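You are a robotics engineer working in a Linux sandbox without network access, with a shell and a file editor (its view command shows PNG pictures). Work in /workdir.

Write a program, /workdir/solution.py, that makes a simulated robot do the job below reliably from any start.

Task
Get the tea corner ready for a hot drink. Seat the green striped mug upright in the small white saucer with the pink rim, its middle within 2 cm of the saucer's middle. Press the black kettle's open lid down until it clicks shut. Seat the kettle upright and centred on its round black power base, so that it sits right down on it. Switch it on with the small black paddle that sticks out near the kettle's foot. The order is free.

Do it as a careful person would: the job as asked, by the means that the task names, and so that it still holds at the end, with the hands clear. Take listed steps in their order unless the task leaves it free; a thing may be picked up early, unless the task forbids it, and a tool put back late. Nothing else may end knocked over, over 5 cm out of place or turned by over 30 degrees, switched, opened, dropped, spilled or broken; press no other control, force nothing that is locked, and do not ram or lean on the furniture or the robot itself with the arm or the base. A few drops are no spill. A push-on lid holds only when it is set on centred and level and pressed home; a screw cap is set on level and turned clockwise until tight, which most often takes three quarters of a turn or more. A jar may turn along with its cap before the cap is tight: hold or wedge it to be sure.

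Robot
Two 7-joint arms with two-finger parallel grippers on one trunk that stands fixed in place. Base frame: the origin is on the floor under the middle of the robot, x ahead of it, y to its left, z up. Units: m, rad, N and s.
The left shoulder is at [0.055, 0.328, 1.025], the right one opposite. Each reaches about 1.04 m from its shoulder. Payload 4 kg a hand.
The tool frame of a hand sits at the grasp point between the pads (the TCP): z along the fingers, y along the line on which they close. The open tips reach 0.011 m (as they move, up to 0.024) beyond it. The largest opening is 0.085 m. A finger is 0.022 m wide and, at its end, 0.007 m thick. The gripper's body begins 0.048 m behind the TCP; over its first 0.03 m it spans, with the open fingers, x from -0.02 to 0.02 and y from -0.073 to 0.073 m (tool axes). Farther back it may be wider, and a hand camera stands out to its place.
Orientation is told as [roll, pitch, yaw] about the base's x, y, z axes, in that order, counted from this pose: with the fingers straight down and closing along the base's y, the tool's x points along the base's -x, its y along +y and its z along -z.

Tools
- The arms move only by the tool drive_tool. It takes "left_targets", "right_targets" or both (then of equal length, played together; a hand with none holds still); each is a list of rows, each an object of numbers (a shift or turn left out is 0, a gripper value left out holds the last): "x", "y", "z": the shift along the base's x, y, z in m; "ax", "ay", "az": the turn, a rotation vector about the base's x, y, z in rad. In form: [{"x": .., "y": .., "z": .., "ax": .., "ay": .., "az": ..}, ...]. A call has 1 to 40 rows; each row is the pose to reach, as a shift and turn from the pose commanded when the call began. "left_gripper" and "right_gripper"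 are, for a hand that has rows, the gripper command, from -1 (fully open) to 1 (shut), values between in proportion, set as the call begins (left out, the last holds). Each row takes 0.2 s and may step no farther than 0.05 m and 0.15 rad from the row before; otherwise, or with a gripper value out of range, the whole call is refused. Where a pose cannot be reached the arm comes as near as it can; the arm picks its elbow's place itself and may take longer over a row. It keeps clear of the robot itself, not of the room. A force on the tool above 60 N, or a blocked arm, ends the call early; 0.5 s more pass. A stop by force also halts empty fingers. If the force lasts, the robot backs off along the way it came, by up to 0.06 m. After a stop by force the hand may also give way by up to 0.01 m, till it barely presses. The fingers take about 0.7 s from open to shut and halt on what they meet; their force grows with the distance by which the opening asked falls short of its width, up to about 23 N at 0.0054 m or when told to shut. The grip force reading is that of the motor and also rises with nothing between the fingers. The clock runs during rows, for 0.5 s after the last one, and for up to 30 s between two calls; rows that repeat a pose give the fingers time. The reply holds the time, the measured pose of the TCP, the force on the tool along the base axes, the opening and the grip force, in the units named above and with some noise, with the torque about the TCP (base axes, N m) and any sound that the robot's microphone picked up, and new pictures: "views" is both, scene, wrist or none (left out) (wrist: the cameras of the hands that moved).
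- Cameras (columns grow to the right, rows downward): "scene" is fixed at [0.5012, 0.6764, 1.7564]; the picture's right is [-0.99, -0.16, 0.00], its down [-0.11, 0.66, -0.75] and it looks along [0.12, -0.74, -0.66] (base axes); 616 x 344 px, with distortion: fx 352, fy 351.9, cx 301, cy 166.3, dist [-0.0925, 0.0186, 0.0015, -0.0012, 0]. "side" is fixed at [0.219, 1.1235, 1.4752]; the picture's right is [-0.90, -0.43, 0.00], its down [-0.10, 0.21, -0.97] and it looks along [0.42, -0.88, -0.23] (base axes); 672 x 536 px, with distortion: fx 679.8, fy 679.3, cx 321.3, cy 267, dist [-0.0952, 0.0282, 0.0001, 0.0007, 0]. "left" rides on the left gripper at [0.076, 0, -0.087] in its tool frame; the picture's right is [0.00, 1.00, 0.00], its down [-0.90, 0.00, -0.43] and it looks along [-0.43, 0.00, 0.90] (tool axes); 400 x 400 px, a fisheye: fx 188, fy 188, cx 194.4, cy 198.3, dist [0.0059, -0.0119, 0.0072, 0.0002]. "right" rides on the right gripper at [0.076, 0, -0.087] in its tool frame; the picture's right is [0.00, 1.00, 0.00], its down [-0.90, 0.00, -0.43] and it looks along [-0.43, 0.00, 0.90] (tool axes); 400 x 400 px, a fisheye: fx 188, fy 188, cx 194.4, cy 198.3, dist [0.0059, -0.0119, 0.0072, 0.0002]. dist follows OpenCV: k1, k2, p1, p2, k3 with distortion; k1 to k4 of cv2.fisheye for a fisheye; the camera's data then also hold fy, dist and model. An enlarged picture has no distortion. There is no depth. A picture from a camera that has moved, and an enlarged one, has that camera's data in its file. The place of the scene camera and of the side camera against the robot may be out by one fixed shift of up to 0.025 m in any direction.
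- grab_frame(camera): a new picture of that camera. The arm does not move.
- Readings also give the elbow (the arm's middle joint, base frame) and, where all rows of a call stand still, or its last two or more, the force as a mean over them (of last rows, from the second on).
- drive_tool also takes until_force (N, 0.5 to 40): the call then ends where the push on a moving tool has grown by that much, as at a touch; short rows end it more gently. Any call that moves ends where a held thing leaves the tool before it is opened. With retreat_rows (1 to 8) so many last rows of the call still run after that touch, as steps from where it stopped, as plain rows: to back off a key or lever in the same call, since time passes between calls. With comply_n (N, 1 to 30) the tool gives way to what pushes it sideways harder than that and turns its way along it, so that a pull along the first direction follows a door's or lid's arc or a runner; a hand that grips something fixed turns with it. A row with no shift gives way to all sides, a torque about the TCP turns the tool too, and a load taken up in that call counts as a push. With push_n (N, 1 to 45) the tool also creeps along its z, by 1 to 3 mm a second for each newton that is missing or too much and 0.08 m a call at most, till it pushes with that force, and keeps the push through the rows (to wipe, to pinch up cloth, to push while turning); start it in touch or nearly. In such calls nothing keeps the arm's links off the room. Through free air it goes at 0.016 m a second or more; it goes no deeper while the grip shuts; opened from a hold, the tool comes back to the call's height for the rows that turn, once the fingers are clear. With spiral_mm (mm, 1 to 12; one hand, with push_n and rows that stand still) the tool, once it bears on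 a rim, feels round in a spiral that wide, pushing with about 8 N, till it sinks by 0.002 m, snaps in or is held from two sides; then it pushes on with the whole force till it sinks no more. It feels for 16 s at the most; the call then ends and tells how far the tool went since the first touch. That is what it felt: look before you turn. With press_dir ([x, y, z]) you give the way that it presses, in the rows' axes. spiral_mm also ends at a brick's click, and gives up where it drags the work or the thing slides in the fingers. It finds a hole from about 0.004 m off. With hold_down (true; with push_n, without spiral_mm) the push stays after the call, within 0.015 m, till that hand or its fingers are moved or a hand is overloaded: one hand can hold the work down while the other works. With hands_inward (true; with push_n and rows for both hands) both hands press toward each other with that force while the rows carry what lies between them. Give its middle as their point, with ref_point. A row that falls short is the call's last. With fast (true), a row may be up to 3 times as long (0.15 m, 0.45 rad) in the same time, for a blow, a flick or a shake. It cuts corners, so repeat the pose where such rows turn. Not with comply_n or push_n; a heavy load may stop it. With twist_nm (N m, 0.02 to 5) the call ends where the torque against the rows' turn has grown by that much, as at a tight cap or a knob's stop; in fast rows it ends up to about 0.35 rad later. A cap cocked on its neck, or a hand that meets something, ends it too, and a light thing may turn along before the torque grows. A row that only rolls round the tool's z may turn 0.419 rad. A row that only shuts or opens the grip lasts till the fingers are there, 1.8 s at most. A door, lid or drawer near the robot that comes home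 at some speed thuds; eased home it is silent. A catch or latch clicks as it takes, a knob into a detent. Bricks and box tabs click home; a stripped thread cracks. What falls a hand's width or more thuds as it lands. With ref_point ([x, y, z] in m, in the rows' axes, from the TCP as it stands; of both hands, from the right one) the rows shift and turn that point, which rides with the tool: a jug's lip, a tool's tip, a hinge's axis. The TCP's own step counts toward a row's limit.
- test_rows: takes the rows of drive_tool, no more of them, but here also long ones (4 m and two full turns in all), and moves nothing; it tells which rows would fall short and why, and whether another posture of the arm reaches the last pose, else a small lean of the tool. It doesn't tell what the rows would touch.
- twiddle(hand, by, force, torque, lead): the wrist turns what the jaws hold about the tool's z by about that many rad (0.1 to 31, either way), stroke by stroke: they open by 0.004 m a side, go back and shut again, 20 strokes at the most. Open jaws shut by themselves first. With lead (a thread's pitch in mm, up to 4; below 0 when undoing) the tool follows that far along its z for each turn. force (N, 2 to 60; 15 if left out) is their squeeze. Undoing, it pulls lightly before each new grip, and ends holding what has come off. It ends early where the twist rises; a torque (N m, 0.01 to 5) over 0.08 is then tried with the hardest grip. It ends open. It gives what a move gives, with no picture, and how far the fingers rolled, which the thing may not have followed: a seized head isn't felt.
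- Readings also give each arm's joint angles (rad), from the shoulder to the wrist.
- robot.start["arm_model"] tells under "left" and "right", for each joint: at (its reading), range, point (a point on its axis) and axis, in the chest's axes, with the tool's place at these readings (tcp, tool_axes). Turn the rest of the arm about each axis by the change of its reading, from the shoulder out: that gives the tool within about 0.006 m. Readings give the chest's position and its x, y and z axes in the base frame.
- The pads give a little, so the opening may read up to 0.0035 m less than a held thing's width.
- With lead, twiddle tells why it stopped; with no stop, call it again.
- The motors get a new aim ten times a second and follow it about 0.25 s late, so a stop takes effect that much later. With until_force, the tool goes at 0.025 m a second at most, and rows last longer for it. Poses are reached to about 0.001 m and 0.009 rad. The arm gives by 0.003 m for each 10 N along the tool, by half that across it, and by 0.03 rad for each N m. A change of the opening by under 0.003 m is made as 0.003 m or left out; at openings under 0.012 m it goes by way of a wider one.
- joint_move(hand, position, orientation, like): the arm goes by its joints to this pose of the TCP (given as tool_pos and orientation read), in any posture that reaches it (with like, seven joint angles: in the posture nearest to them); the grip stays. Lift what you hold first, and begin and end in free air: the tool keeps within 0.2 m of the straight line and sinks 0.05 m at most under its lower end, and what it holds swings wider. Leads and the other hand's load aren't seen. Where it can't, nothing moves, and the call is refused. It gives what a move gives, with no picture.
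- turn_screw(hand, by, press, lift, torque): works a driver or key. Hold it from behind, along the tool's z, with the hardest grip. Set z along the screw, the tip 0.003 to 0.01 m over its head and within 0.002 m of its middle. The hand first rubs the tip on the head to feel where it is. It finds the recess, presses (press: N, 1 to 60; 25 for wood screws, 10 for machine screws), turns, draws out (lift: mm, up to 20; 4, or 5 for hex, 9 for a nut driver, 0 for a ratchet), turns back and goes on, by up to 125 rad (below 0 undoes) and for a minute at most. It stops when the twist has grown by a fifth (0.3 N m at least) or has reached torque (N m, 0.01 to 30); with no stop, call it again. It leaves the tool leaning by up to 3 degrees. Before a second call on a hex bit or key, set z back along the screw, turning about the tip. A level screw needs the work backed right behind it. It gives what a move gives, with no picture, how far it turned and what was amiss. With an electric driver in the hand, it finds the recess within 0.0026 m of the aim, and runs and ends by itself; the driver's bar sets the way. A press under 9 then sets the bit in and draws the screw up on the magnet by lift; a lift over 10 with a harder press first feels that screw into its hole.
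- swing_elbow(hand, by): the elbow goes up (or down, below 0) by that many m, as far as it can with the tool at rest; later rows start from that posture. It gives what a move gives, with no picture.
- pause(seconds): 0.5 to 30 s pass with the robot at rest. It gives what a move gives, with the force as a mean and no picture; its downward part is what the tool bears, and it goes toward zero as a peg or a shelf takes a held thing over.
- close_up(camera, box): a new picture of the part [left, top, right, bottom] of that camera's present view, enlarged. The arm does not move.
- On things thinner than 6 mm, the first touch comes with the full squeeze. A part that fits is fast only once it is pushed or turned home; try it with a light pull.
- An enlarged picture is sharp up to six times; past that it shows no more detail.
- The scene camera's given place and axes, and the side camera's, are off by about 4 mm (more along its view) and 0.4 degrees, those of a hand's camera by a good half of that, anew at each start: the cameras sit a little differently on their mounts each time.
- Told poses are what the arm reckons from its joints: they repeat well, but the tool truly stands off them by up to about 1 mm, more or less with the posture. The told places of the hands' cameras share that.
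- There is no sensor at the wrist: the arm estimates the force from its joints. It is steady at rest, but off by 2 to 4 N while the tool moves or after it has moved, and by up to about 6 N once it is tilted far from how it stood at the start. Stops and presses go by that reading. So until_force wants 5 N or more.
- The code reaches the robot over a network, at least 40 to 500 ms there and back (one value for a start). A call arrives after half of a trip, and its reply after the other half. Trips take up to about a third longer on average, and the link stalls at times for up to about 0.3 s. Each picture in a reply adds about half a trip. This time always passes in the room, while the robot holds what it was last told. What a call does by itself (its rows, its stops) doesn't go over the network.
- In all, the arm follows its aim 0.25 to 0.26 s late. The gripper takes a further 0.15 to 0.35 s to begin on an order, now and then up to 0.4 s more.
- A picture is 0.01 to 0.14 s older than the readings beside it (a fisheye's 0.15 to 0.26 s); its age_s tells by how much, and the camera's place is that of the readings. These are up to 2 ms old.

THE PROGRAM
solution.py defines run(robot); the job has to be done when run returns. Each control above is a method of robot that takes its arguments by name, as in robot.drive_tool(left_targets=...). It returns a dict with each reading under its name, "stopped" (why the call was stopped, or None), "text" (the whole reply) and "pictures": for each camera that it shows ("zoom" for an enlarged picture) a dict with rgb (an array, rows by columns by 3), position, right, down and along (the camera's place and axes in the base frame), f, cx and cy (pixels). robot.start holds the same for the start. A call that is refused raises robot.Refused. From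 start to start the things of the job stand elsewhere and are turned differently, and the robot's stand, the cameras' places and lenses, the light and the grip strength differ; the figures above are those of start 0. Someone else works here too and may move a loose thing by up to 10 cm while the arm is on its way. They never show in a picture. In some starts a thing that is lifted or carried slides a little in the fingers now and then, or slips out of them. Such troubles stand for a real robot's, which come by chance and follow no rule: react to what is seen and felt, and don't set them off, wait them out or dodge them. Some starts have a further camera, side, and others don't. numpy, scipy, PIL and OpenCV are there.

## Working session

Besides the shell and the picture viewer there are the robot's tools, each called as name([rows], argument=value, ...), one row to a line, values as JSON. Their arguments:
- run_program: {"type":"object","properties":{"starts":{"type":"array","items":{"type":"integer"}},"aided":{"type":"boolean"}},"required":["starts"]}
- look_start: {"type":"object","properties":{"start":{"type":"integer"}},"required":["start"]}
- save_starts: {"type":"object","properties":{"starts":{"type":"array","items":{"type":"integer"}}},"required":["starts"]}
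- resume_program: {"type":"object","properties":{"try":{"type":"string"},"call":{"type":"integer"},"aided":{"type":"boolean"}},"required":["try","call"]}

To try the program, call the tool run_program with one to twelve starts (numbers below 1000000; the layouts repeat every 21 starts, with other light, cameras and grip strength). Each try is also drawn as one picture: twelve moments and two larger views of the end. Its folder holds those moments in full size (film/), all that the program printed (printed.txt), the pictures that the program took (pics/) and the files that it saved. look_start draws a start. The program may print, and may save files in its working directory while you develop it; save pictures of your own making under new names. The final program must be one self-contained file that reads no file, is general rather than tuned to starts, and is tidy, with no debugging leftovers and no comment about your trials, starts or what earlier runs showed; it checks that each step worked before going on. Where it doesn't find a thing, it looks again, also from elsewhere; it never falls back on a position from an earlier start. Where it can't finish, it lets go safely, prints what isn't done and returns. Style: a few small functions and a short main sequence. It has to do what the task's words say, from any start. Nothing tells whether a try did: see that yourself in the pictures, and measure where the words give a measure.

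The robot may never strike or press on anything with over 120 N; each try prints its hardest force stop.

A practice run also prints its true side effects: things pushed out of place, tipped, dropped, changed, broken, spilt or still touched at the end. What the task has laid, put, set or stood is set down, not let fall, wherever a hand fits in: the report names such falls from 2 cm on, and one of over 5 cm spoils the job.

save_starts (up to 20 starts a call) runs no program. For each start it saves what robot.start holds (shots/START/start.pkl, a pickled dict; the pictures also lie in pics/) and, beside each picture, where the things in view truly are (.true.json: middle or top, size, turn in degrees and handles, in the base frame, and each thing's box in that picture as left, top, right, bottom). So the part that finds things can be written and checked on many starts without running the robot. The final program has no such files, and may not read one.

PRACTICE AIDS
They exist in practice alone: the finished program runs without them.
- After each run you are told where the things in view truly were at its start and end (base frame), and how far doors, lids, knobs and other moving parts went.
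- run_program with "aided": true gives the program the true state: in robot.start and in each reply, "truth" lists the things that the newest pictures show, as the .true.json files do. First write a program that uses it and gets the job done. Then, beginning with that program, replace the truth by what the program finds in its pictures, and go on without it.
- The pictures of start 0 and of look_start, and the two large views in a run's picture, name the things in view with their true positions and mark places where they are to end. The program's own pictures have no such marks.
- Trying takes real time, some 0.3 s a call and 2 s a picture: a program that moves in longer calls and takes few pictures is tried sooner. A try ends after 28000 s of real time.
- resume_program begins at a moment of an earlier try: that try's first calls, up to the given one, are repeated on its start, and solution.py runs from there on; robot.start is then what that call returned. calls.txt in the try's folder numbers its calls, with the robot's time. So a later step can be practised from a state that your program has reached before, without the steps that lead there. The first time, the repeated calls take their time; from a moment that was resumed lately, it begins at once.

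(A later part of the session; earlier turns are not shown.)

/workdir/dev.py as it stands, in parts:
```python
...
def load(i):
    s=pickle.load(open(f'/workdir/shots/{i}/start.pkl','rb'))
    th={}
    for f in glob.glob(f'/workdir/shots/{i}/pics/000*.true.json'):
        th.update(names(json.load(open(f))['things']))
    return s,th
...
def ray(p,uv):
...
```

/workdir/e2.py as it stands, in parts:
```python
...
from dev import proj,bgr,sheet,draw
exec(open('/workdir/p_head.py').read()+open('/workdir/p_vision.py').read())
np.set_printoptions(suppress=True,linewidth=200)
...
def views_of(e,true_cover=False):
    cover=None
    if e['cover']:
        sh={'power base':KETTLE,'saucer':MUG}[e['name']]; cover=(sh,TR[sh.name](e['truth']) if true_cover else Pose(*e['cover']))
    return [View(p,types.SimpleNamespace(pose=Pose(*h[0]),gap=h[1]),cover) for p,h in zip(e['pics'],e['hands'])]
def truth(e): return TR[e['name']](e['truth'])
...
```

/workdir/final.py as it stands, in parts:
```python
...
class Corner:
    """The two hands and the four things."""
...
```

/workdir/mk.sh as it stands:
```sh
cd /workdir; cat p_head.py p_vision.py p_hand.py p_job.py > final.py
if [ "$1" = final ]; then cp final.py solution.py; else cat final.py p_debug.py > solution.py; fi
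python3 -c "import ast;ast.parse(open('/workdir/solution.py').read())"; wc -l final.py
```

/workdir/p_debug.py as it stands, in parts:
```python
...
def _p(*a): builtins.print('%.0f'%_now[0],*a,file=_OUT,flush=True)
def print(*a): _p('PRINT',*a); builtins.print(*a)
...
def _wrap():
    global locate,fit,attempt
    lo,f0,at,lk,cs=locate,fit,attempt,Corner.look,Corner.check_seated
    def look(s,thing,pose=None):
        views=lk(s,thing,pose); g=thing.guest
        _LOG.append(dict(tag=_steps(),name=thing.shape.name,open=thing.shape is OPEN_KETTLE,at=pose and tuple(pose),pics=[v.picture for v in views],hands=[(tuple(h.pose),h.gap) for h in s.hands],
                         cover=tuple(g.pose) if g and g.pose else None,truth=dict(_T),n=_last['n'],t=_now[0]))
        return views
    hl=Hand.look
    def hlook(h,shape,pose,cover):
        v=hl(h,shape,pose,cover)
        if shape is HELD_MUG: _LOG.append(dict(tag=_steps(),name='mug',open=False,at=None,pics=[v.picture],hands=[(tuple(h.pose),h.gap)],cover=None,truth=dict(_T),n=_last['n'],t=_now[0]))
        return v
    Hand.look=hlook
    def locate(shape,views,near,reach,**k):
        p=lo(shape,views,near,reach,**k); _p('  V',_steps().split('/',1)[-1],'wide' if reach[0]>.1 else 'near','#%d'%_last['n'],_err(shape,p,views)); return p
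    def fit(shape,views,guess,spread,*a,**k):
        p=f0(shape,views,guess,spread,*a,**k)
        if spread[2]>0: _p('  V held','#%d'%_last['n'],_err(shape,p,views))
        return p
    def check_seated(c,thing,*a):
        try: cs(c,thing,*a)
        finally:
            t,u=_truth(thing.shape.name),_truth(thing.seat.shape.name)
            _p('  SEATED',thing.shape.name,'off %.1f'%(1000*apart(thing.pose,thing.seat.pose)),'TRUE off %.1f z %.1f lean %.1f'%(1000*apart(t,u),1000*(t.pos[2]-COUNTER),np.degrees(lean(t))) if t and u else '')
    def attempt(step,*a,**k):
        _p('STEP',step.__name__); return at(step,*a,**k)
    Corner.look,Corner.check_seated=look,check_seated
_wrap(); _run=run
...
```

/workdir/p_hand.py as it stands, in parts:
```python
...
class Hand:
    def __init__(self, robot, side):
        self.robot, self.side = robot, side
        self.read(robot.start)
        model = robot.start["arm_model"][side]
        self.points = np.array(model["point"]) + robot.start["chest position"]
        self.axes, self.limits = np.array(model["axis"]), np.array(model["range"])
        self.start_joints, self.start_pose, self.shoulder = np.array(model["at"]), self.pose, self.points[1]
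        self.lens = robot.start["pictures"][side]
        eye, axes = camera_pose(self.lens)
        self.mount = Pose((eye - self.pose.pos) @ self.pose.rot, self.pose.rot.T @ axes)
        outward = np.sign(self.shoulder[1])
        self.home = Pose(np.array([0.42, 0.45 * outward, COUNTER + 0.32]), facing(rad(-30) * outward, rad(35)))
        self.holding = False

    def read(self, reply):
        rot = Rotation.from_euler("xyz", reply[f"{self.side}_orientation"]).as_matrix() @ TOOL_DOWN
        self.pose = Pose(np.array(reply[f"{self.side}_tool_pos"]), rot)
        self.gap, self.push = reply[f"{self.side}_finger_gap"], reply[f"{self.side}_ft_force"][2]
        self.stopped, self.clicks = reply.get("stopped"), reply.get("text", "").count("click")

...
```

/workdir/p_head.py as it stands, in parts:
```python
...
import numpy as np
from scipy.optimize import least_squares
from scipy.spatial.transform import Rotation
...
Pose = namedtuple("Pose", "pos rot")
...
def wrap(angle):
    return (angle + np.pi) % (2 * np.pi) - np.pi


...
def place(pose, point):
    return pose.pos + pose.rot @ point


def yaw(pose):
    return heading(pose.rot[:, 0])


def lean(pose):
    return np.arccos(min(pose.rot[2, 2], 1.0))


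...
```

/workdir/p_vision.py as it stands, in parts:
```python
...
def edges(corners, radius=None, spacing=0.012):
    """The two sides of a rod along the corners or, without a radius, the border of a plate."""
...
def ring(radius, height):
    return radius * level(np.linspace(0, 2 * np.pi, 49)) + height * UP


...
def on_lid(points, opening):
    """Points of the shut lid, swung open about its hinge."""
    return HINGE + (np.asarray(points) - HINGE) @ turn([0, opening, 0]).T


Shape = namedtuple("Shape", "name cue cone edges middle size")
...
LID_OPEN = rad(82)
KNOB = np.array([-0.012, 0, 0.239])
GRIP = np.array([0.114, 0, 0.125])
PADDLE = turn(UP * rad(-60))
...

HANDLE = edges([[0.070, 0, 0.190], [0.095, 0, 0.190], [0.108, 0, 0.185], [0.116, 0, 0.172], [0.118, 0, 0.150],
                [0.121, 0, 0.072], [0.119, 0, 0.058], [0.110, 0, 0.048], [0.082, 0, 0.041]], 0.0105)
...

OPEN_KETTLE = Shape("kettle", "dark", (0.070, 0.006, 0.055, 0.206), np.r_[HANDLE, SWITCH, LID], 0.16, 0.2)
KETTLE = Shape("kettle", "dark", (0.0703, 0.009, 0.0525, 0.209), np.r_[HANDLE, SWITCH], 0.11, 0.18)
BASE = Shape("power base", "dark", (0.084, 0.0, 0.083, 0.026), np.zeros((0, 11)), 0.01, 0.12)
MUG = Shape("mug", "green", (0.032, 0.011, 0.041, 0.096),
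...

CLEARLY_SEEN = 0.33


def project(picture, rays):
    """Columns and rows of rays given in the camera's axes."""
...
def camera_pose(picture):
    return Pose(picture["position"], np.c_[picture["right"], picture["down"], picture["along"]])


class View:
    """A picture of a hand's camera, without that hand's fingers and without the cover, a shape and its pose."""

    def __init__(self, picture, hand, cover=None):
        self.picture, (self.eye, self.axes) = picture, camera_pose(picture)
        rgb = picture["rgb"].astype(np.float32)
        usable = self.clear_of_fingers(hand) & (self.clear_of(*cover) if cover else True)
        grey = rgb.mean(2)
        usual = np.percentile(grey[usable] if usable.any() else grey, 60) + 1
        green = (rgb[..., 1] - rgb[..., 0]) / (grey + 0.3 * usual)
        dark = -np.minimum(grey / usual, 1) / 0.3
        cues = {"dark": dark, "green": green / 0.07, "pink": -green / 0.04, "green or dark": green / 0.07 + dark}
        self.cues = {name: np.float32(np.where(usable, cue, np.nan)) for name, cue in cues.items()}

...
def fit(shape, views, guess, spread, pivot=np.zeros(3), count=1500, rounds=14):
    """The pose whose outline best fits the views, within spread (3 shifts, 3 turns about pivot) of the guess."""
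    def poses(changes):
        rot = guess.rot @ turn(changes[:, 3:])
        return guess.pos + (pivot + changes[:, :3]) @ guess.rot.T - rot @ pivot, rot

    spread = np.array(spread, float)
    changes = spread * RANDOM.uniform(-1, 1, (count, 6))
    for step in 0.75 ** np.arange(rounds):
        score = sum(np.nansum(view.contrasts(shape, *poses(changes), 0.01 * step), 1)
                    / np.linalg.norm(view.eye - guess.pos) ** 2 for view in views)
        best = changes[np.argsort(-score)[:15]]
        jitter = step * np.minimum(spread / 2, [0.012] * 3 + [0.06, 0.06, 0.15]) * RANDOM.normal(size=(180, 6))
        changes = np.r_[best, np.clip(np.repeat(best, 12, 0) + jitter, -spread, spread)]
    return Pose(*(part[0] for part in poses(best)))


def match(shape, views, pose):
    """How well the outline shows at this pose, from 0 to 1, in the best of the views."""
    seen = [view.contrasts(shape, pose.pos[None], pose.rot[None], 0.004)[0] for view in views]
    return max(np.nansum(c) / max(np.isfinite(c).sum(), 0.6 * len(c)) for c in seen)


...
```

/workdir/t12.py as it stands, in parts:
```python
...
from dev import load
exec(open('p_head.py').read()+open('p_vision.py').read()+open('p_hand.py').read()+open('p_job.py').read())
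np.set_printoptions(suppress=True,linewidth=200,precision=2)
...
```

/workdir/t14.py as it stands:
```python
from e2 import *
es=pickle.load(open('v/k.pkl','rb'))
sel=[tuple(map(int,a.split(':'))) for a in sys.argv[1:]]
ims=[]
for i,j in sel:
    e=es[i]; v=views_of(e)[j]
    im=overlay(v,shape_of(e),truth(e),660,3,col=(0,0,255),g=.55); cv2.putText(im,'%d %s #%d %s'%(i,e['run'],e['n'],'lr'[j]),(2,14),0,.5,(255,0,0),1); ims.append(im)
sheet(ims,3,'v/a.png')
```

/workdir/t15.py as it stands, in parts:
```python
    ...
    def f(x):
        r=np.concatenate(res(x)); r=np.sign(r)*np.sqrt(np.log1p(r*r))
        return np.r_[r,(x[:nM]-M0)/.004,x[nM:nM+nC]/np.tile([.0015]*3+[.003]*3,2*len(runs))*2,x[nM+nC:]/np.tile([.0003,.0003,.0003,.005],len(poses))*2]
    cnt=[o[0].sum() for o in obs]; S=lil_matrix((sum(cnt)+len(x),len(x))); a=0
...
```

View /workdir/v/a.png

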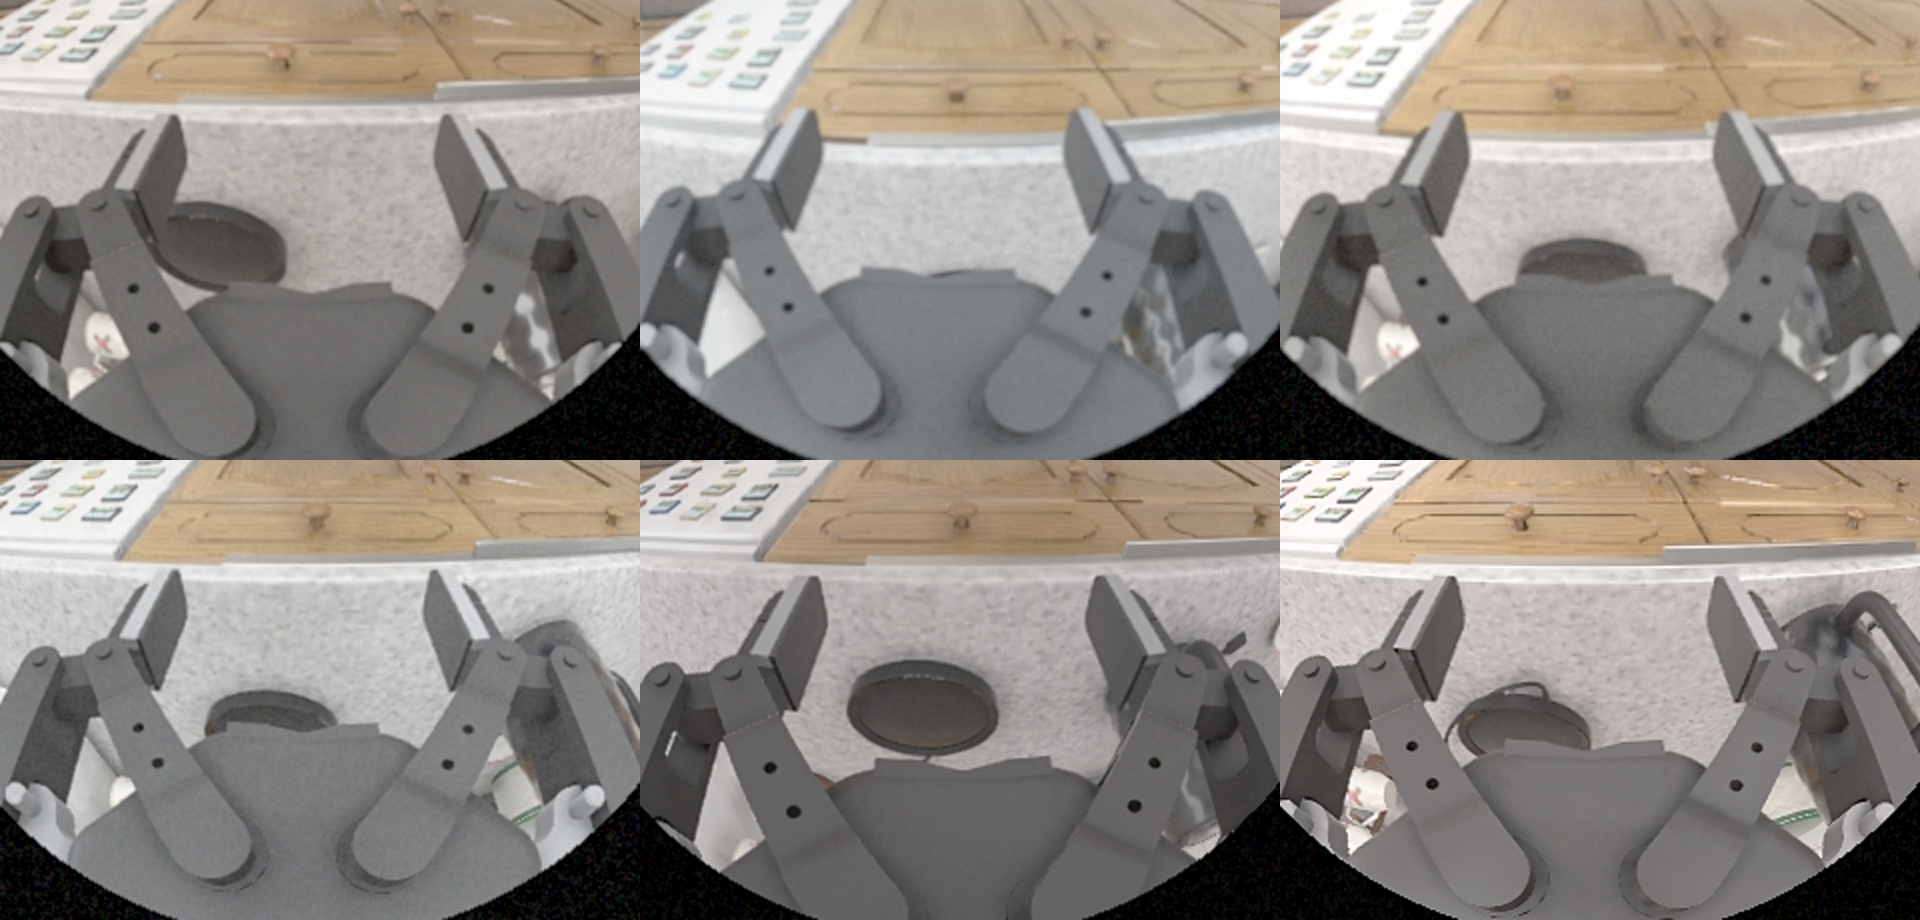

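```bash
cd /workdir && cat > t17.py <<'E'
from e2 import *
from dev import load,ray
from scipy.ndimage import map_coordinates
TOOL_DOWN = np.diag([-1.0, 1.0, -1.0])
D=[]
for i in range(40):
    s,_=load(i)
    for side in('left','right'):
        p=s['pictures'][side]; rot=Rotation.from_euler('xyz',s[side+'_orientation']).as_matrix()@TOOL_DOWN
        D.append((i,side,p,Pose(np.array(s[side+'_tool_pos']),rot)))
def holes(p,h,H,fine=True):
    grey=cv2.GaussianBlur(p['rgb'].mean(2),(0,0),1); spots=1-grey/(cv2.morphologyEx(grey,cv2.MORPH_CLOSE,np.ones((9,9)))+1)
    spots=cv2.GaussianBlur(spots,(0,0),1)
    eye,axes=camera_pose(p); best=np.zeros(3)
    for step in(.0005,.0001):
        shifts=best+step*(np.indices((49,)*3).reshape(3,-1).T-24)
        c,r=project(p,((H-shifts[:,None])@h.rot.T+h.pos-eye)@axes)
        sc=map_coordinates(spots,[r,c],order=1); k=sc.prod(1).argmax(); best=shifts[k]
    return best,sc[k],np.c_[c[k],r[k]],spots
# first guess from start 21
i,side,p,h=D[43]; uv=np.array([[133,288],[153,328],[488,288],[468,328]])/2+[40,170]
d=ray(p,uv)@h.rot; e=(p['position']-h.pos)@h.rot; X0=.0195
H=e+d*((X0-e[0])/d[:,:1]); print(e,H)
for it in range(2):
    P=[];S=[]
    for i,side,p,h in D:
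        b,sc,uv,spots=holes(p,h,H); S.append(np.r_[b*1000,sc])
        for k in range(4):
            u=uv[k].round().astype(int); w=spots[u[1]-3:u[1]+4,u[0]-3:u[0]+4]; w=np.maximum(w-w.max()*.4,0); uv[k]=u-3+[(w.sum(0)*np.arange(7)).sum()/w.sum(),(w.sum(1)*np.arange(7)).sum()/w.sum()]
        d=ray(p,uv)@h.rot; e=(p['position']-h.pos)@h.rot+b; P.append(e+d*((X0-e[0])/d[:,:1]))
    S=np.array(S); H=np.mean(P,0)-S[:,:3].mean(0)/1000; print('mean',S.mean(0).round(2),'sd',S.std(0).round(2),'min',S.min(0).round(2),'max',S.max(0).round(2)); print((H*1000).round(2),(np.std(P,0)*1000).round(2))
for (i,side,p,h),s in zip(D,S):
    if i in(21,23,25,26,29,33,38): print(i,side,s.round(2))
E
time python3 t17.py
```

```text
[ 0.077      -0.0003748  -0.08739943] [[ 0.0195     -0.03029754 -0.05836779]
 [ 0.0195     -0.02469775 -0.06531812]
 [ 0.0195      0.03028788 -0.05862847]
 [ 0.0195      0.02459657 -0.06553948]]
mean [ 1.34  0.2  -1.4   0.65  0.75  0.64  0.71] sd [1.93 1.39 2.23 0.06 0.05 0.06 0.06] min [-2.9  -3.7  -7.5   0.51  0.61  0.5   0.56] max [7.2  3.7  5.2  0.8  0.85 0.79 0.86]
[[ 18.16 -30.59 -57.17]
 [ 18.16 -24.82 -63.93]
 [ 18.16  30.1  -57.19]
 [ 18.16  24.36 -63.95]] [[0.   0.08 0.12]
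 [0.   0.07 0.1 ]
 [0.   0.06 0.08]
 [0.   0.06 0.07]]
mean [-0.02 -0.01  0.02  0.67  0.75  0.64  0.72] sd [1.94 1.39 2.25 0.06 0.05 0.06 0.06] min [-4.4  -3.9  -6.2   0.54  0.61  0.5   0.56] max [5.7  3.5  6.7  0.81 0.85 0.8  0.86]
[[ 19.52 -29.87 -57.88]
 [ 19.52 -24.24 -64.47]
 [ 19.52  29.39 -57.9 ]
 [ 19.52  23.79 -64.49]] [[0.   0.08 0.12]
 [0.   0.07 0.1 ]
 [0.   0.08 0.11]
 [0.   0.08 0.11]]
21 left [-1.5   0.    0.8   0.72  0.82  0.72  0.78]
21 right [-1.3  -0.1   1.2   0.69  0.73  0.63  0.74]
23 left [-0.6  -0.2  -0.1   0.65  0.75  0.6   0.7 ]
23 right [ 0.    2.1  -2.8   0.54  0.61  0.56  0.59]
25 left [-2.9   0.5  -3.8   0.72  0.82  0.58  0.73]
25 right [ 2.5  -1.4  -1.1   0.64  0.68  0.55  0.65]
26 left [ 0.6   1.   -4.1   0.62  0.74  0.6   0.72]
26 right [-0.6  -1.7  -0.1   0.62  0.73  0.66  0.73]
29 left [-0.7  -1.5   0.1   0.73  0.81  0.63  0.77]
29 right [-0.8   0.5   3.2   0.7   0.76  0.68  0.75]
33 left [-1.4   0.7  -0.6   0.77  0.8   0.76  0.85]
33 right [-3.2  -1.3   6.7   0.81  0.84  0.8   0.86]
38 left [ 1.6  -0.9  -1.    0.65  0.74  0.61  0.67]
38 right [ 2.7  -0.2  -4.6   0.64  0.7   0.6   0.71]
real	0m16.112s
user	0m15.387s
sys	0m0.635s
```

```bash
cd /workdir && ls runs/014_start40/pics | head -5; ls runs/014_start40; python3 - <<'E'
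import pickle,numpy as np
from dev import load
for i in (0,1,2,21):
    s,_=load(i); print(s['pictures']['left'].keys(), s['pictures']['left']['position']-s['left_tool_pos'], s['left_finger_gap'])
E
```

```text
000_left.json
000_left.png
000_right.json
000_right.png
000_scene.json
calls.txt
film
film.png
log.pkl
log.txt
pics
printed.txt
solution.py
dict_keys(['position', 'right', 'down', 'along', 'f', 'cx', 'cy', 'fy', 'dist', 'model', 'age_s', 'rgb']) [-0.0755 -0.0002  0.0865] 0.0852
dict_keys(['position', 'right', 'down', 'along', 'f', 'cx', 'cy', 'fy', 'dist', 'model', 'age_s', 'rgb']) [-0.0761 -0.0005  0.0865] 0.0851
dict_keys(['position', 'right', 'down', 'along', 'f', 'cx', 'cy', 'fy', 'dist', 'model', 'age_s', 'rgb']) [-0.0752  0.0004  0.087 ] 0.0853
dict_keys(['position', 'right', 'down', 'along', 'f', 'cx', 'cy', 'fy', 'dist', 'model', 'age_s', 'rgb']) [-0.0756  0.      0.0867] 0.0853
```

save_starts(starts=[40])

```text
shots/40: start.pkl, pics/000_scene.true.json, pics/000_right.true.json, pics/000_left.true.json, pics/000_side.true.json
```

```bash
cd /workdir && mkdir -p old2 && cp p_*.py old2/ && python3 - <<'E'
import re
s=open('p_vision.py').read()
s=s.replace('''class View:
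    """A picture of a hand's camera, without that hand's fingers and without the cover, a shape and its pose."""

    def __init__(self, picture, hand, cover=None):
        self.picture, (self.eye, self.axes) = picture, camera_pose(picture)
''','''def lens_offset(picture, tool):
    """How far a hand's camera sits off its told place (tool axes), going by the holes in the open fingers."""
    grey = cv2.GaussianBlur(picture["rgb"].mean(2), (0, 0), 1)
    holes = cv2.GaussianBlur(1 - grey / (cv2.morphologyEx(grey, cv2.MORPH_CLOSE, np.ones((9, 9))) + 1), (0, 0), 1)
    eye, axes = camera_pose(picture)
    offsets = 0.0004 * (np.indices((61, 61, 61)).reshape(3, -1).T - 30)
    columns, rows = project(picture, ((FINGER_HOLES - offsets[:, None]) @ tool.rot.T + tool.pos - eye) @ axes)
    return offsets[map_coordinates(holes, [rows, columns], order=1).prod(1).argmax()]


class View:
    """A picture of a hand's camera, without that hand's fingers and without the cover, a shape and its pose."""

    def __init__(self, picture, hand, cover=None):
        self.picture, (told, self.axes) = picture, camera_pose(picture)
        self.eye = told + hand.pose.rot @ hand.lens_offset
''')
s=s.replace('''CLEARLY_SEEN = 0.33
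''','''CLEARLY_SEEN = 0.33
FINGER_HOLES = np.array([[0.0195, way * y, z] for way in (1, -1) for y, z in ((0.0296, -0.0579), (0.0240, -0.0645))])
''')
open('p_vision.py','w').write(s)
s=open('p_head.py').read()
s=s.replace("from scipy.optimize","from scipy.ndimage import map_coordinates\nfrom scipy.optimize")
open('p_head.py','w').write(s)
s=open('p_hand.py').read()
s=s.replace('''        outward = np.sign''','''        self.lens_offset = lens_offset(self.lens, self.pose)
        outward = np.sign''')
open('p_hand.py','w').write(s)
s=open('e2.py').read()
s=s.replace('''    return [View(p,types.SimpleNamespace(pose=Pose(*h[0]),gap=h[1]),cover) for p,h in zip(e['pics'],e['hands'])]''','''    sides=('left','right') if len(e['pics'])==2 else ('left',)
    return [View(p,types.SimpleNamespace(pose=Pose(*h[0]),gap=h[1],lens_offset=offset_of(e,sd)),cover) for p,h,sd in zip(e['pics'],e['hands'],sides)]
_OFF={}
def offset_of(e,side):
    if 'offsets' in e: return e['offsets'][side]
    k=(int(e['run'].split('start')[1]),side)
    if k not in _OFF:
        s=pickle.load(open('/workdir/shots/%d/start.pkl'%k[0],'rb'))
        _OFF[k]=lens_offset(s['pictures'][side],Pose(np.array(s[side+'_tool_pos']),Rotation.from_euler('xyz',s[side+'_orientation']).as_matrix()@np.diag([-1.,1,-1])))
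    return _OFF[k]''')
open('e2.py','w').write(s)
s=open('p_debug.py').read()
s=s.replace("truth=dict(_T),n=","offsets=_last['off'],truth=dict(_T),n=")
s=s.replace("    Corner.look,Corner.check_seated=look,check_seated","""    ci=Corner.__init__
    def init(c,robot):
        ci(c,robot); _last['off']={h.side:h.lens_offset for h in c.hands}; _p('OFFSETS',[(h.lens_offset*1000).round(1) for h in c.hands])
    Corner.look,Corner.check_seated,Corner.__init__=look,check_seated,init""")
open('p_debug.py','w').write(s)
E
sed -i 's/np.tile(\[.0015\]\*3+\[.003\]\*3/np.tile([.0006]*3+[.004]*3/' t15.py; time python3 t15.py
```

```text
43 8 15
0 [(0, 1242, np.float64(0.31)), (1, 349, np.float64(0.61)), (2, 1121, np.float64(1.34)), (3, 473, np.float64(0.51)), (4, 164, np.float64(0.38)), (5, 221, np.float64(0.56))]
1 [(0, 1268, np.float64(0.28)), (1, 326, np.float64(0.47)), (2, 1080, np.float64(1.23)), (3, 464, np.float64(0.44)), (4, 181, np.float64(0.26)), (5, 221, np.float64(0.61))]
2 [(0, 1258, np.float64(0.27)), (1, 314, np.float64(0.42)), (2, 1003, np.float64(1.11)), (3, 447, np.float64(0.43)), (4, 180, np.float64(0.27)), (5, 219, np.float64(0.57))]
3 [(0, 1291, np.float64(0.28)), (1, 314, np.float64(0.45)), (2, 1125, np.float64(1.17)), (3, 476, np.float64(0.48)), (4, 180, np.float64(0.25)), (5, 223, np.float64(0.61))]
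[[ 70.8 188.3]
 [ 92.6 189.1]
 [104.8 181.8]
 [110.4 173. ]
 [112.4 162.1]
 [118.5  75.3]
 [115.4  62. ]
 [104.6  50.7]
 [ 81.3  43.2]]
rod r0 z0 r1 z1 [  9.8  73.7  11.   55.2 211.6] lid [ 56.1 209.    8.1] knob [-12.5   7.2 232.5   3.8] paddle [ 97.1 122.6  12.9  21.9]
[[ 0.1   0.66  0.26 -0.09 -0.12 -0.06]
 [-0.25  0.2  -0.26 -0.15  0.21  0.24]
 [-0.2  -0.16 -0.23  0.06 -0.13 -0.  ]
 [-0.54  1.31 -0.91 -0.28 -0.03 -0.07]
 [-0.43  0.33 -0.25 -0.07 -0.13  0.05]
 [-0.34  0.79 -1.05  0.14  0.14  0.03]
 [-0.04 -0.03  0.16  0.17 -0.12  0.  ]
 [ 0.14 -0.41  0.   -0.07 -0.44 -0.01]
 [-0.05  0.08 -0.25 -0.4  -0.18  0.2 ]
 [-0.18  1.02 -0.27 -0.14  0.12  0.09]
 [-0.11  0.02  0.11  0.06 -0.11  0.11]
 [-0.17  0.02 -0.42 -0.07  0.12  0.34]
 [-0.15 -0.08  0.17  0.17 -0.11  0.18]
 [-0.2  -0.07  0.33  0.46  0.16  0.12]
 [-0.17  0.03  0.15 -0.09 -0.12 -0.24]
 [ 0.12 -1.19  0.74 -0.04 -0.07 -0.06]]
real	0m45.367s
user	0m45.151s
sys	0m0.385s
```

```bash
cd /workdir && python3 - <<'E'
s=open('p_vision.py').read()
a=s.index('HANDLE = '); b=s.index('BASE = Shape')
s=s[:a]+'''HANDLE = edges([[0.071, 0, 0.1885], [0.0925, 0, 0.189], [0.105, 0, 0.182], [0.1105, 0, 0.173], [0.1125, 0, 0.162],
                [0.1185, 0, 0.075], [0.1155, 0, 0.062], [0.1045, 0, 0.0505], [0.081, 0, 0.043]], 0.0098)
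SWITCH = edges(np.array([[0.097, -0.013, 0.022], [0.1225, -0.013, 0.022], [0.1225, 0.013, 0.022],
                         [0.097, 0.013, 0.022]]) @ PADDLE.T, spacing=0.006)
LID = edges(on_lid(np.maximum(ring(0.058, 0.209), [-0.041, -1, 0]), LID_OPEN))

OPEN_KETTLE = Shape("kettle", "dark", (0.0735, 0.011, 0.056, 0.206), np.r_[HANDLE, SWITCH, LID], 0.16, 0.2)
KETTLE = Shape("kettle", "dark", (0.0735, 0.011, 0.0555, 0.211), np.r_[HANDLE, SWITCH], 0.11, 0.18)
'''+s[b:]
s=s.replace("GRIP = np.array([0.114, 0, 0.125])","GRIP = np.array([0.115, 0, 0.125])")
open('p_vision.py','w').write(s)
E
cat > t18.py <<'E'
import e2
from e2 import *
es=pickle.load(open('v/k.pkl','rb'))
src=open('p_vision.py').read()
def variant(power):
    g={}; exec(open('p_head.py').read()+src.replace("guess.pos) ** 2 for","guess.pos) ** %s for"%power),g); return g
G={p:variant(p) for p in(2,1,0)}
PAD=PADDLE@[.109,0,.022]
R={}
for i,e in enumerate(es):
    t=truth(e)
    if lean(t)>1e-3 or 'held' in e['tag']: continue
    vs=views_of(e); s='%3d %-8s %-22s'%(i,e['run'][4:],e['tag'][:22])
    for p,g in G.items():
        sh=g['OPEN_KETTLE' if e['open'] else 'KETTLE']; q=g['locate'](sh,vs,t.pos+[.008,-.006,0],(.03,.03),count=2000)
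        d=[(place(q,X)-place(t,X))[:2]@t.rot[:2,:2]*1000 for X in(np.zeros(3),GRIP,PAD)]
        s+=' | %10s %10s %5.1f %.2f'%(d[0].round(0),d[1].round(0),np.degrees(wrap(yaw(q)-yaw(t))),match(sh,vs,q)); R.setdefault((e['tag'][:20],p),[]).append([np.linalg.norm(x) for x in d])
    print(s)
for k,v in sorted(R.items()): print(k,np.sqrt(np.mean(np.square(v),0)).round(1),np.max(v,0).round(1))
E
time python3 t18.py
```

```text
  0 start21  shut_lid/find/spot     |  [ 1. -2.]    [1. 0.]   1.1 0.53 |  [ 1. -2.]    [1. 0.]   1.2 0.53 |  [ 1. -3.]  [ 1. -1.]   1.2 0.54
  1 start21  shut_lid/approach/spot |  [-1. -1.]  [-1. -5.]  -2.1 0.41 |  [ 1. -2.]    [1. 1.]   1.5 0.53 |    [3. 1.]    [3. 3.]   0.9 0.56
  2 start21  seat_kettle/find/spot  |    [2. 0.]  [ 2. -0.]  -0.3 0.71 |  [ 1. -2.]  [ 1. -3.]  -0.3 0.64 |  [ 1. -2.]  [ 1. -3.]  -0.4 0.64
  3 start21  seat_kettle/approach/s |    [1. 0.]  [ 0. -1.]  -0.4 0.81 |  [ 0. -1.]  [ 0. -1.]  -0.2 0.81 |  [-0. -2.]  [-0. -2.]   0.2 0.80
  9 start21  seat_kettle/check_seat |  [-1. -3.]  [-1. -1.]   1.0 0.73 |  [-1. -3.]  [-1. -2.]   0.8 0.73 |  [-1. -3.]  [-1. -1.]   0.8 0.73
 10 start21  switch_on/approach/spo | [  3. -12.]    [2. 3.]   7.9 0.60 | [  3. -12.]    [2. 3.]   7.7 0.60 |    [1. 1.]    [1. 1.]  -0.1 0.54
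 11 start38  shut_lid/find/spot     |    [4. 0.]  [ 4. -2.]  -1.1 0.65 |    [4. 0.]  [ 4. -2.]  -1.0 0.65 |    [4. 0.]  [ 4. -2.]  -0.9 0.65
 12 start38  shut_lid/approach/spot |  [-0.  1.]  [-1. -3.]  -2.1 0.61 |    [0. 2.]  [ 0. -3.]  -2.4 0.63 |    [2. 2.]  [ 2. -4.]  -2.9 0.65
 13 start38  seat_kettle/find/spot  |    [2. 1.]  [ 2. -0.]  -0.5 0.71 |    [2. 1.]  [ 2. -0.]  -0.5 0.71 |    [2. 1.]  [ 2. -0.]  -0.4 0.71
 14 start38  seat_kettle/approach/s |  [ 3. -0.]    [3. 2.]   1.1 0.67 |  [ 3. -0.]    [3. 2.]   1.0 0.67 |  [ 2. -1.]    [2. 1.]   1.0 0.67
 22 start38  seat_kettle/check_seat |  [ 2. -2.]  [ 2. -1.]   0.6 0.73 |  [ 2. -2.]  [ 2. -1.]   0.5 0.73 |  [ 2. -0.]  [ 2. -0.]   0.1 0.74
 23 start38  switch_on/approach/spo | [ -1. -14.]  [-2. -0.]   6.8 0.58 |  [-2. -1.]  [-2. -2.]  -0.1 0.54 |  [-2. -1.]  [-2. -1.]   0.1 0.54
 24 start23  shut_lid/find/spot     |  [-2.  2.]  [-2. -0.]  -1.1 0.53 |  [-1.  2.]  [-1. -0.]  -0.9 0.53 |  [-1.  2.]  [-1. -0.]  -0.9 0.53
 25 start23  shut_lid/approach/spot |  [-1. -0.]  [-1. -1.]  -0.5 0.42 |  [-1.  0.]  [-1. -1.]  -0.6 0.42 |  [-1.  0.]  [-1. -1.]  -0.6 0.42
 26 start23  seat_kettle/find/spot  |  [-1.  1.]  [-1.  1.]  -0.2 0.67 |  [-1.  1.]  [-1.  1.]  -0.1 0.67 |  [-2.  1.]  [-2.  0.]  -0.3 0.67
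 27 start23  seat_kettle/approach/s |  [-0. -0.]  [-0. -1.]  -0.2 0.80 |  [-0. -0.]  [-0. -1.]  -0.3 0.80 |  [-1. -0.]  [-1. -1.]  -0.4 0.80
 28 start23  seat_kettle/find/spot  |  [-1.  2.]  [-1.  1.]  -0.5 0.66 |  [-1.  2.]  [-1.  1.]  -0.3 0.66 |  [-1.  2.]  [-1.  1.]  -0.4 0.66
 29 start23  seat_kettle/approach/s |    [1. 0.]  [ 1. -0.]  -0.2 0.80 |    [0. 0.]  [ 0. -1.]  -0.4 0.80 |    [0. 0.]  [ 0. -1.]  -0.6 0.81
 30 start23  seat_kettle/find/spot  |  [-1.  2.]  [-1. -0.]  -1.0 0.66 |  [-1.  1.]  [-1. -1.]  -1.1 0.65 |  [-1.  1.]  [-1. -1.]  -1.1 0.65
 31 start23  seat_kettle/approach/s |  [ 1. -1.]  [ 1. -2.]  -0.5 0.79 |  [ 0. -0.]  [ 0. -2.]  -0.8 0.79 |  [ 0. -0.]  [ 0. -2.]  -0.9 0.80
 32 start23  switch_on/approach/spo |  [-1.  1.]  [-1.  1.]   0.0 0.63 |  [-1.  1.]  [-1.  1.]   0.1 0.63 |  [-1.  1.]  [-1.  1.]  -0.0 0.64
 33 start23  switch_on/approach/spo |  [-1.  1.]  [-1.  1.]  -0.1 0.62 |  [-1.  1.]  [-1.  1.]  -0.1 0.63 |  [-1.  1.]  [-1.  1.]  -0.1 0.63
 34 start23  switch_on/approach/spo |  [-1.  1.]  [-1.  1.]  -0.0 0.63 |  [-1.  1.]  [-1.  1.]  -0.1 0.63 |  [-1.  2.]  [-1.  1.]  -0.2 0.63
 35 start25  shut_lid/find/spot     |  [-2.  0.]  [-2. -1.]  -0.8 0.62 |  [-2.  1.]  [-2. -1.]  -0.9 0.63 |  [-1.  1.]  [-1. -1.]  -0.9 0.65
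 36 start25  shut_lid/approach/spot |  [-3.  0.]  [-3.  0.]  -0.1 0.57 |  [-3.  0.]  [-3.  0.]   0.0 0.58 |  [-2.  1.]  [-2. -0.]  -0.7 0.63
 37 start25  seat_kettle/find/spot  |    [0. 1.]    [0. 1.]   0.2 0.73 |    [0. 1.]    [0. 2.]   0.2 0.72 |    [0. 1.]    [0. 2.]   0.2 0.73
 38 start25  seat_kettle/approach/s |  [ 0. -1.]  [ 0. -0.]   0.5 0.87 |  [ 0. -1.]    [0. 0.]   0.4 0.87 |    [0. 1.]    [0. 1.]   0.1 0.86
 53 start26  shut_lid/find/spot     |  [-4. -1.]  [-4.  2.]   1.5 0.65 |  [-4. -1.]  [-4.  2.]   1.5 0.65 |  [-4. -1.]  [-4.  2.]   1.5 0.65
 54 start26  shut_lid/approach/spot |  [-4. -1.]  [-4. -1.]  -0.0 0.59 |  [-5.  0.]  [-5. -1.]  -0.6 0.68 |  [-3.  5.]  [-3.  5.]  -0.5 0.77
 55 start26  seat_kettle/find/spot  |  [-4.  2.]  [-4.  3.]   0.3 0.66 |  [-4.  3.]  [-4.  3.]   0.3 0.66 |  [-4.  2.]  [-4.  3.]   0.4 0.66
 56 start26  seat_kettle/approach/s |  [-2.  2.]  [-2.  2.]  -0.3 0.79 |  [-2.  4.]  [-2.  2.]  -0.7 0.79 |  [-3.  5.]  [-3.  3.]  -1.3 0.77
 61 start26  seat_kettle/check_seat |  [-3.  3.]  [-3.  3.]   0.1 0.66 |  [-2.  3.]  [-2.  4.]   0.3 0.66 |  [-2.  4.]  [-2.  4.]  -0.1 0.65
 62 start26  switch_on/approach/spo |  [-2.  0.]  [-2. -0.]  -0.2 0.59 |  [-2.  0.]  [-2.  0.]   0.0 0.59 |  [-3.  1.]  [-3.  1.]   0.1 0.59
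 63 start29  shut_lid/find/spot     |  [-0. -1.]  [-0. -1.]   0.2 0.61 |  [-0. -1.]  [-0. -1.]   0.2 0.62 |  [ 0. -1.]  [ 0. -0.]   0.5 0.64
 64 start29  shut_lid/approach/spot |  [-0. -1.]  [-0.  0.]   0.6 0.62 |  [ 0. -1.]    [0. 1.]   1.1 0.64 |  [ 0. -1.]    [0. 1.]   1.4 0.66
 65 start29  seat_kettle/find/spot  |    [1. 2.]    [1. 1.]  -0.4 0.70 |    [1. 2.]    [1. 1.]  -0.6 0.70 |    [1. 2.]    [1. 1.]  -0.5 0.71
 66 start29  seat_kettle/approach/s |  [ 0. -0.]    [0. 0.]   0.3 0.86 |    [0. 0.]    [0. 1.]   0.2 0.85 |    [1. 1.]    [1. 1.]  -0.0 0.85
 79 start33  shut_lid/find/spot     |  [-2.  6.]  [-2.  4.]  -1.4 0.64 |  [-2.  6.]  [-2.  4.]  -1.4 0.64 |  [-2.  6.]  [-2.  4.]  -1.4 0.64
 80 start33  shut_lid/approach/spot |  [-2.  4.]  [-2.  2.]  -1.1 0.64 |  [-1.  4.]  [-1.  1.]  -1.2 0.64 |  [-1.  4.]  [-1.  1.]  -1.3 0.64
 81 start33  seat_kettle/find/spot  |  [-0.  5.]  [-0.  6.]   0.0 0.69 |  [-0.  5.]  [-0.  6.]   0.1 0.69 |  [-0.  5.]  [-0.  6.]   0.1 0.69
 82 start33  seat_kettle/approach/s |  [-1.  2.]  [-1.  2.]  -0.5 0.85 |  [-1.  3.]  [-1.  2.]  -0.4 0.84 |  [-0.  3.]  [-0.  2.]  -0.4 0.84
 87 start33  seat_kettle/check_seat |  [-0.  2.]  [-0.  3.]   0.4 0.74 |    [0. 3.]    [0. 3.]   0.3 0.74 |    [0. 3.]    [0. 3.]   0.2 0.74
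 88 start33  switch_on/approach/spo |  [-1.  3.]  [-1.  4.]   0.4 0.60 |  [-1.  3.]  [-1.  4.]   0.5 0.60 |  [-0. 19.]  [-1.  3.]  -8.0 0.45
 89 start40  shut_lid/find/spot     |  [-2. -2.]  [-2. -1.]   0.6 0.69 |  [-2. -2.]  [-2. -2.]   0.4 0.69 |  [-2. -2.]  [-2. -1.]   0.4 0.69
 90 start40  shut_lid/approach/spot |  [-3.  1.]  [-3.  1.]  -0.3 0.67 |  [-3.  1.]  [-3.  1.]  -0.3 0.67 |  [-3.  1.]  [-3.  1.]  -0.3 0.67
 91 start40  seat_kettle/find/spot  |  [-1. -1.]  [-1. -2.]  -0.3 0.79 |  [-1. -1.]  [-1. -2.]  -0.4 0.79 |  [-1. -1.]  [-1. -2.]  -0.3 0.79
 92 start40  seat_kettle/approach/s |  [-1.  1.]  [-1. -1.]  -0.8 0.81 |  [-2.  0.]  [-2. -1.]  -0.7 0.81 |  [-2.  0.]  [-2. -1.]  -0.5 0.80
100 start40  seat_kettle/check_seat |  [-2.  1.]  [-2.  0.]  -0.2 0.74 |  [-2.  1.]  [-2.  1.]  -0.1 0.74 |  [-2.  1.]  [-2.  1.]  -0.0 0.73
101 start40  switch_on/approach/spo |  [-1.  3.]  [-1.  3.]  -0.3 0.55 |  [-1.  3.]  [-1.  3.]  -0.3 0.55 |  [-1.  3.]  [-1.  2.]  -0.4 0.55
('seat_kettle/approach', 0) [2.5 2.1 2.9] [5.8 3.8 6.2]
('seat_kettle/approach', 1) [2.  2.  2.5] [4.3 3.3 4.6]
('seat_kettle/approach', 2) [1.9 1.8 2.4] [3.3 3.8 5.1]
('seat_kettle/check_se', 0) [3.  2.7 2.9] [4.5 4.3 4.5]
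('seat_kettle/check_se', 1) [3.  2.9 3. ] [4.1 4.5 4.1]
('seat_kettle/check_se', 2) [3.  2.7 3. ] [4.1 4.2 4.1]
('seat_kettle/find/spo', 0) [2.8 2.9 2.9] [5.4 5.6 5.5]
('seat_kettle/find/spo', 1) [2.9 2.9 2.9] [5.5 5.7 5.6]
('seat_kettle/find/spo', 2) [2.8 2.7 2.7] [5.5 5.5 5.5]
('shut_lid/approach/sp', 0) [3.4 3.3 3.9] [6.4 5.6 6.5]
('shut_lid/approach/sp', 1) [3.1 2.9 3.8] [5.4 5.5 6.5]
('shut_lid/approach/sp', 2) [2.7 3.2 3.7] [4.1 5.4 5.2]
('shut_lid/find/spot', 0) [3.6 2.9 3.3] [6.7 4.5 6.7]
('shut_lid/find/spot', 1) [3.5 2.9 3.3] [6.6 4.6 6.6]
('shut_lid/find/spot', 2) [3.6 3.  3.3] [6.6 4.6 6.5]
('switch_on/approach/s', 0) [7.1 2.4 6.9] [19.   3.3 18.6]
('switch_on/approach/s', 1) [5.  2.8 6.1] [12.6  4.4 15.7]
('switch_on/approach/s', 2) [7.1 2.7 7.5] [14.1  4.2 16.2]
real	1m25.194s
user	1m24.851s
sys	0m0.989s
```

```bash
cd /workdir && sed -i 's|/ np.linalg.norm(view.eye - guess.pos) \*\* 2 for|/ np.linalg.norm(view.eye - guess.pos) for|' p_vision.py && python3 t14.py 10:0 10:1 23:1 88:0 88:1 62:1
```

```text
(no output)
```

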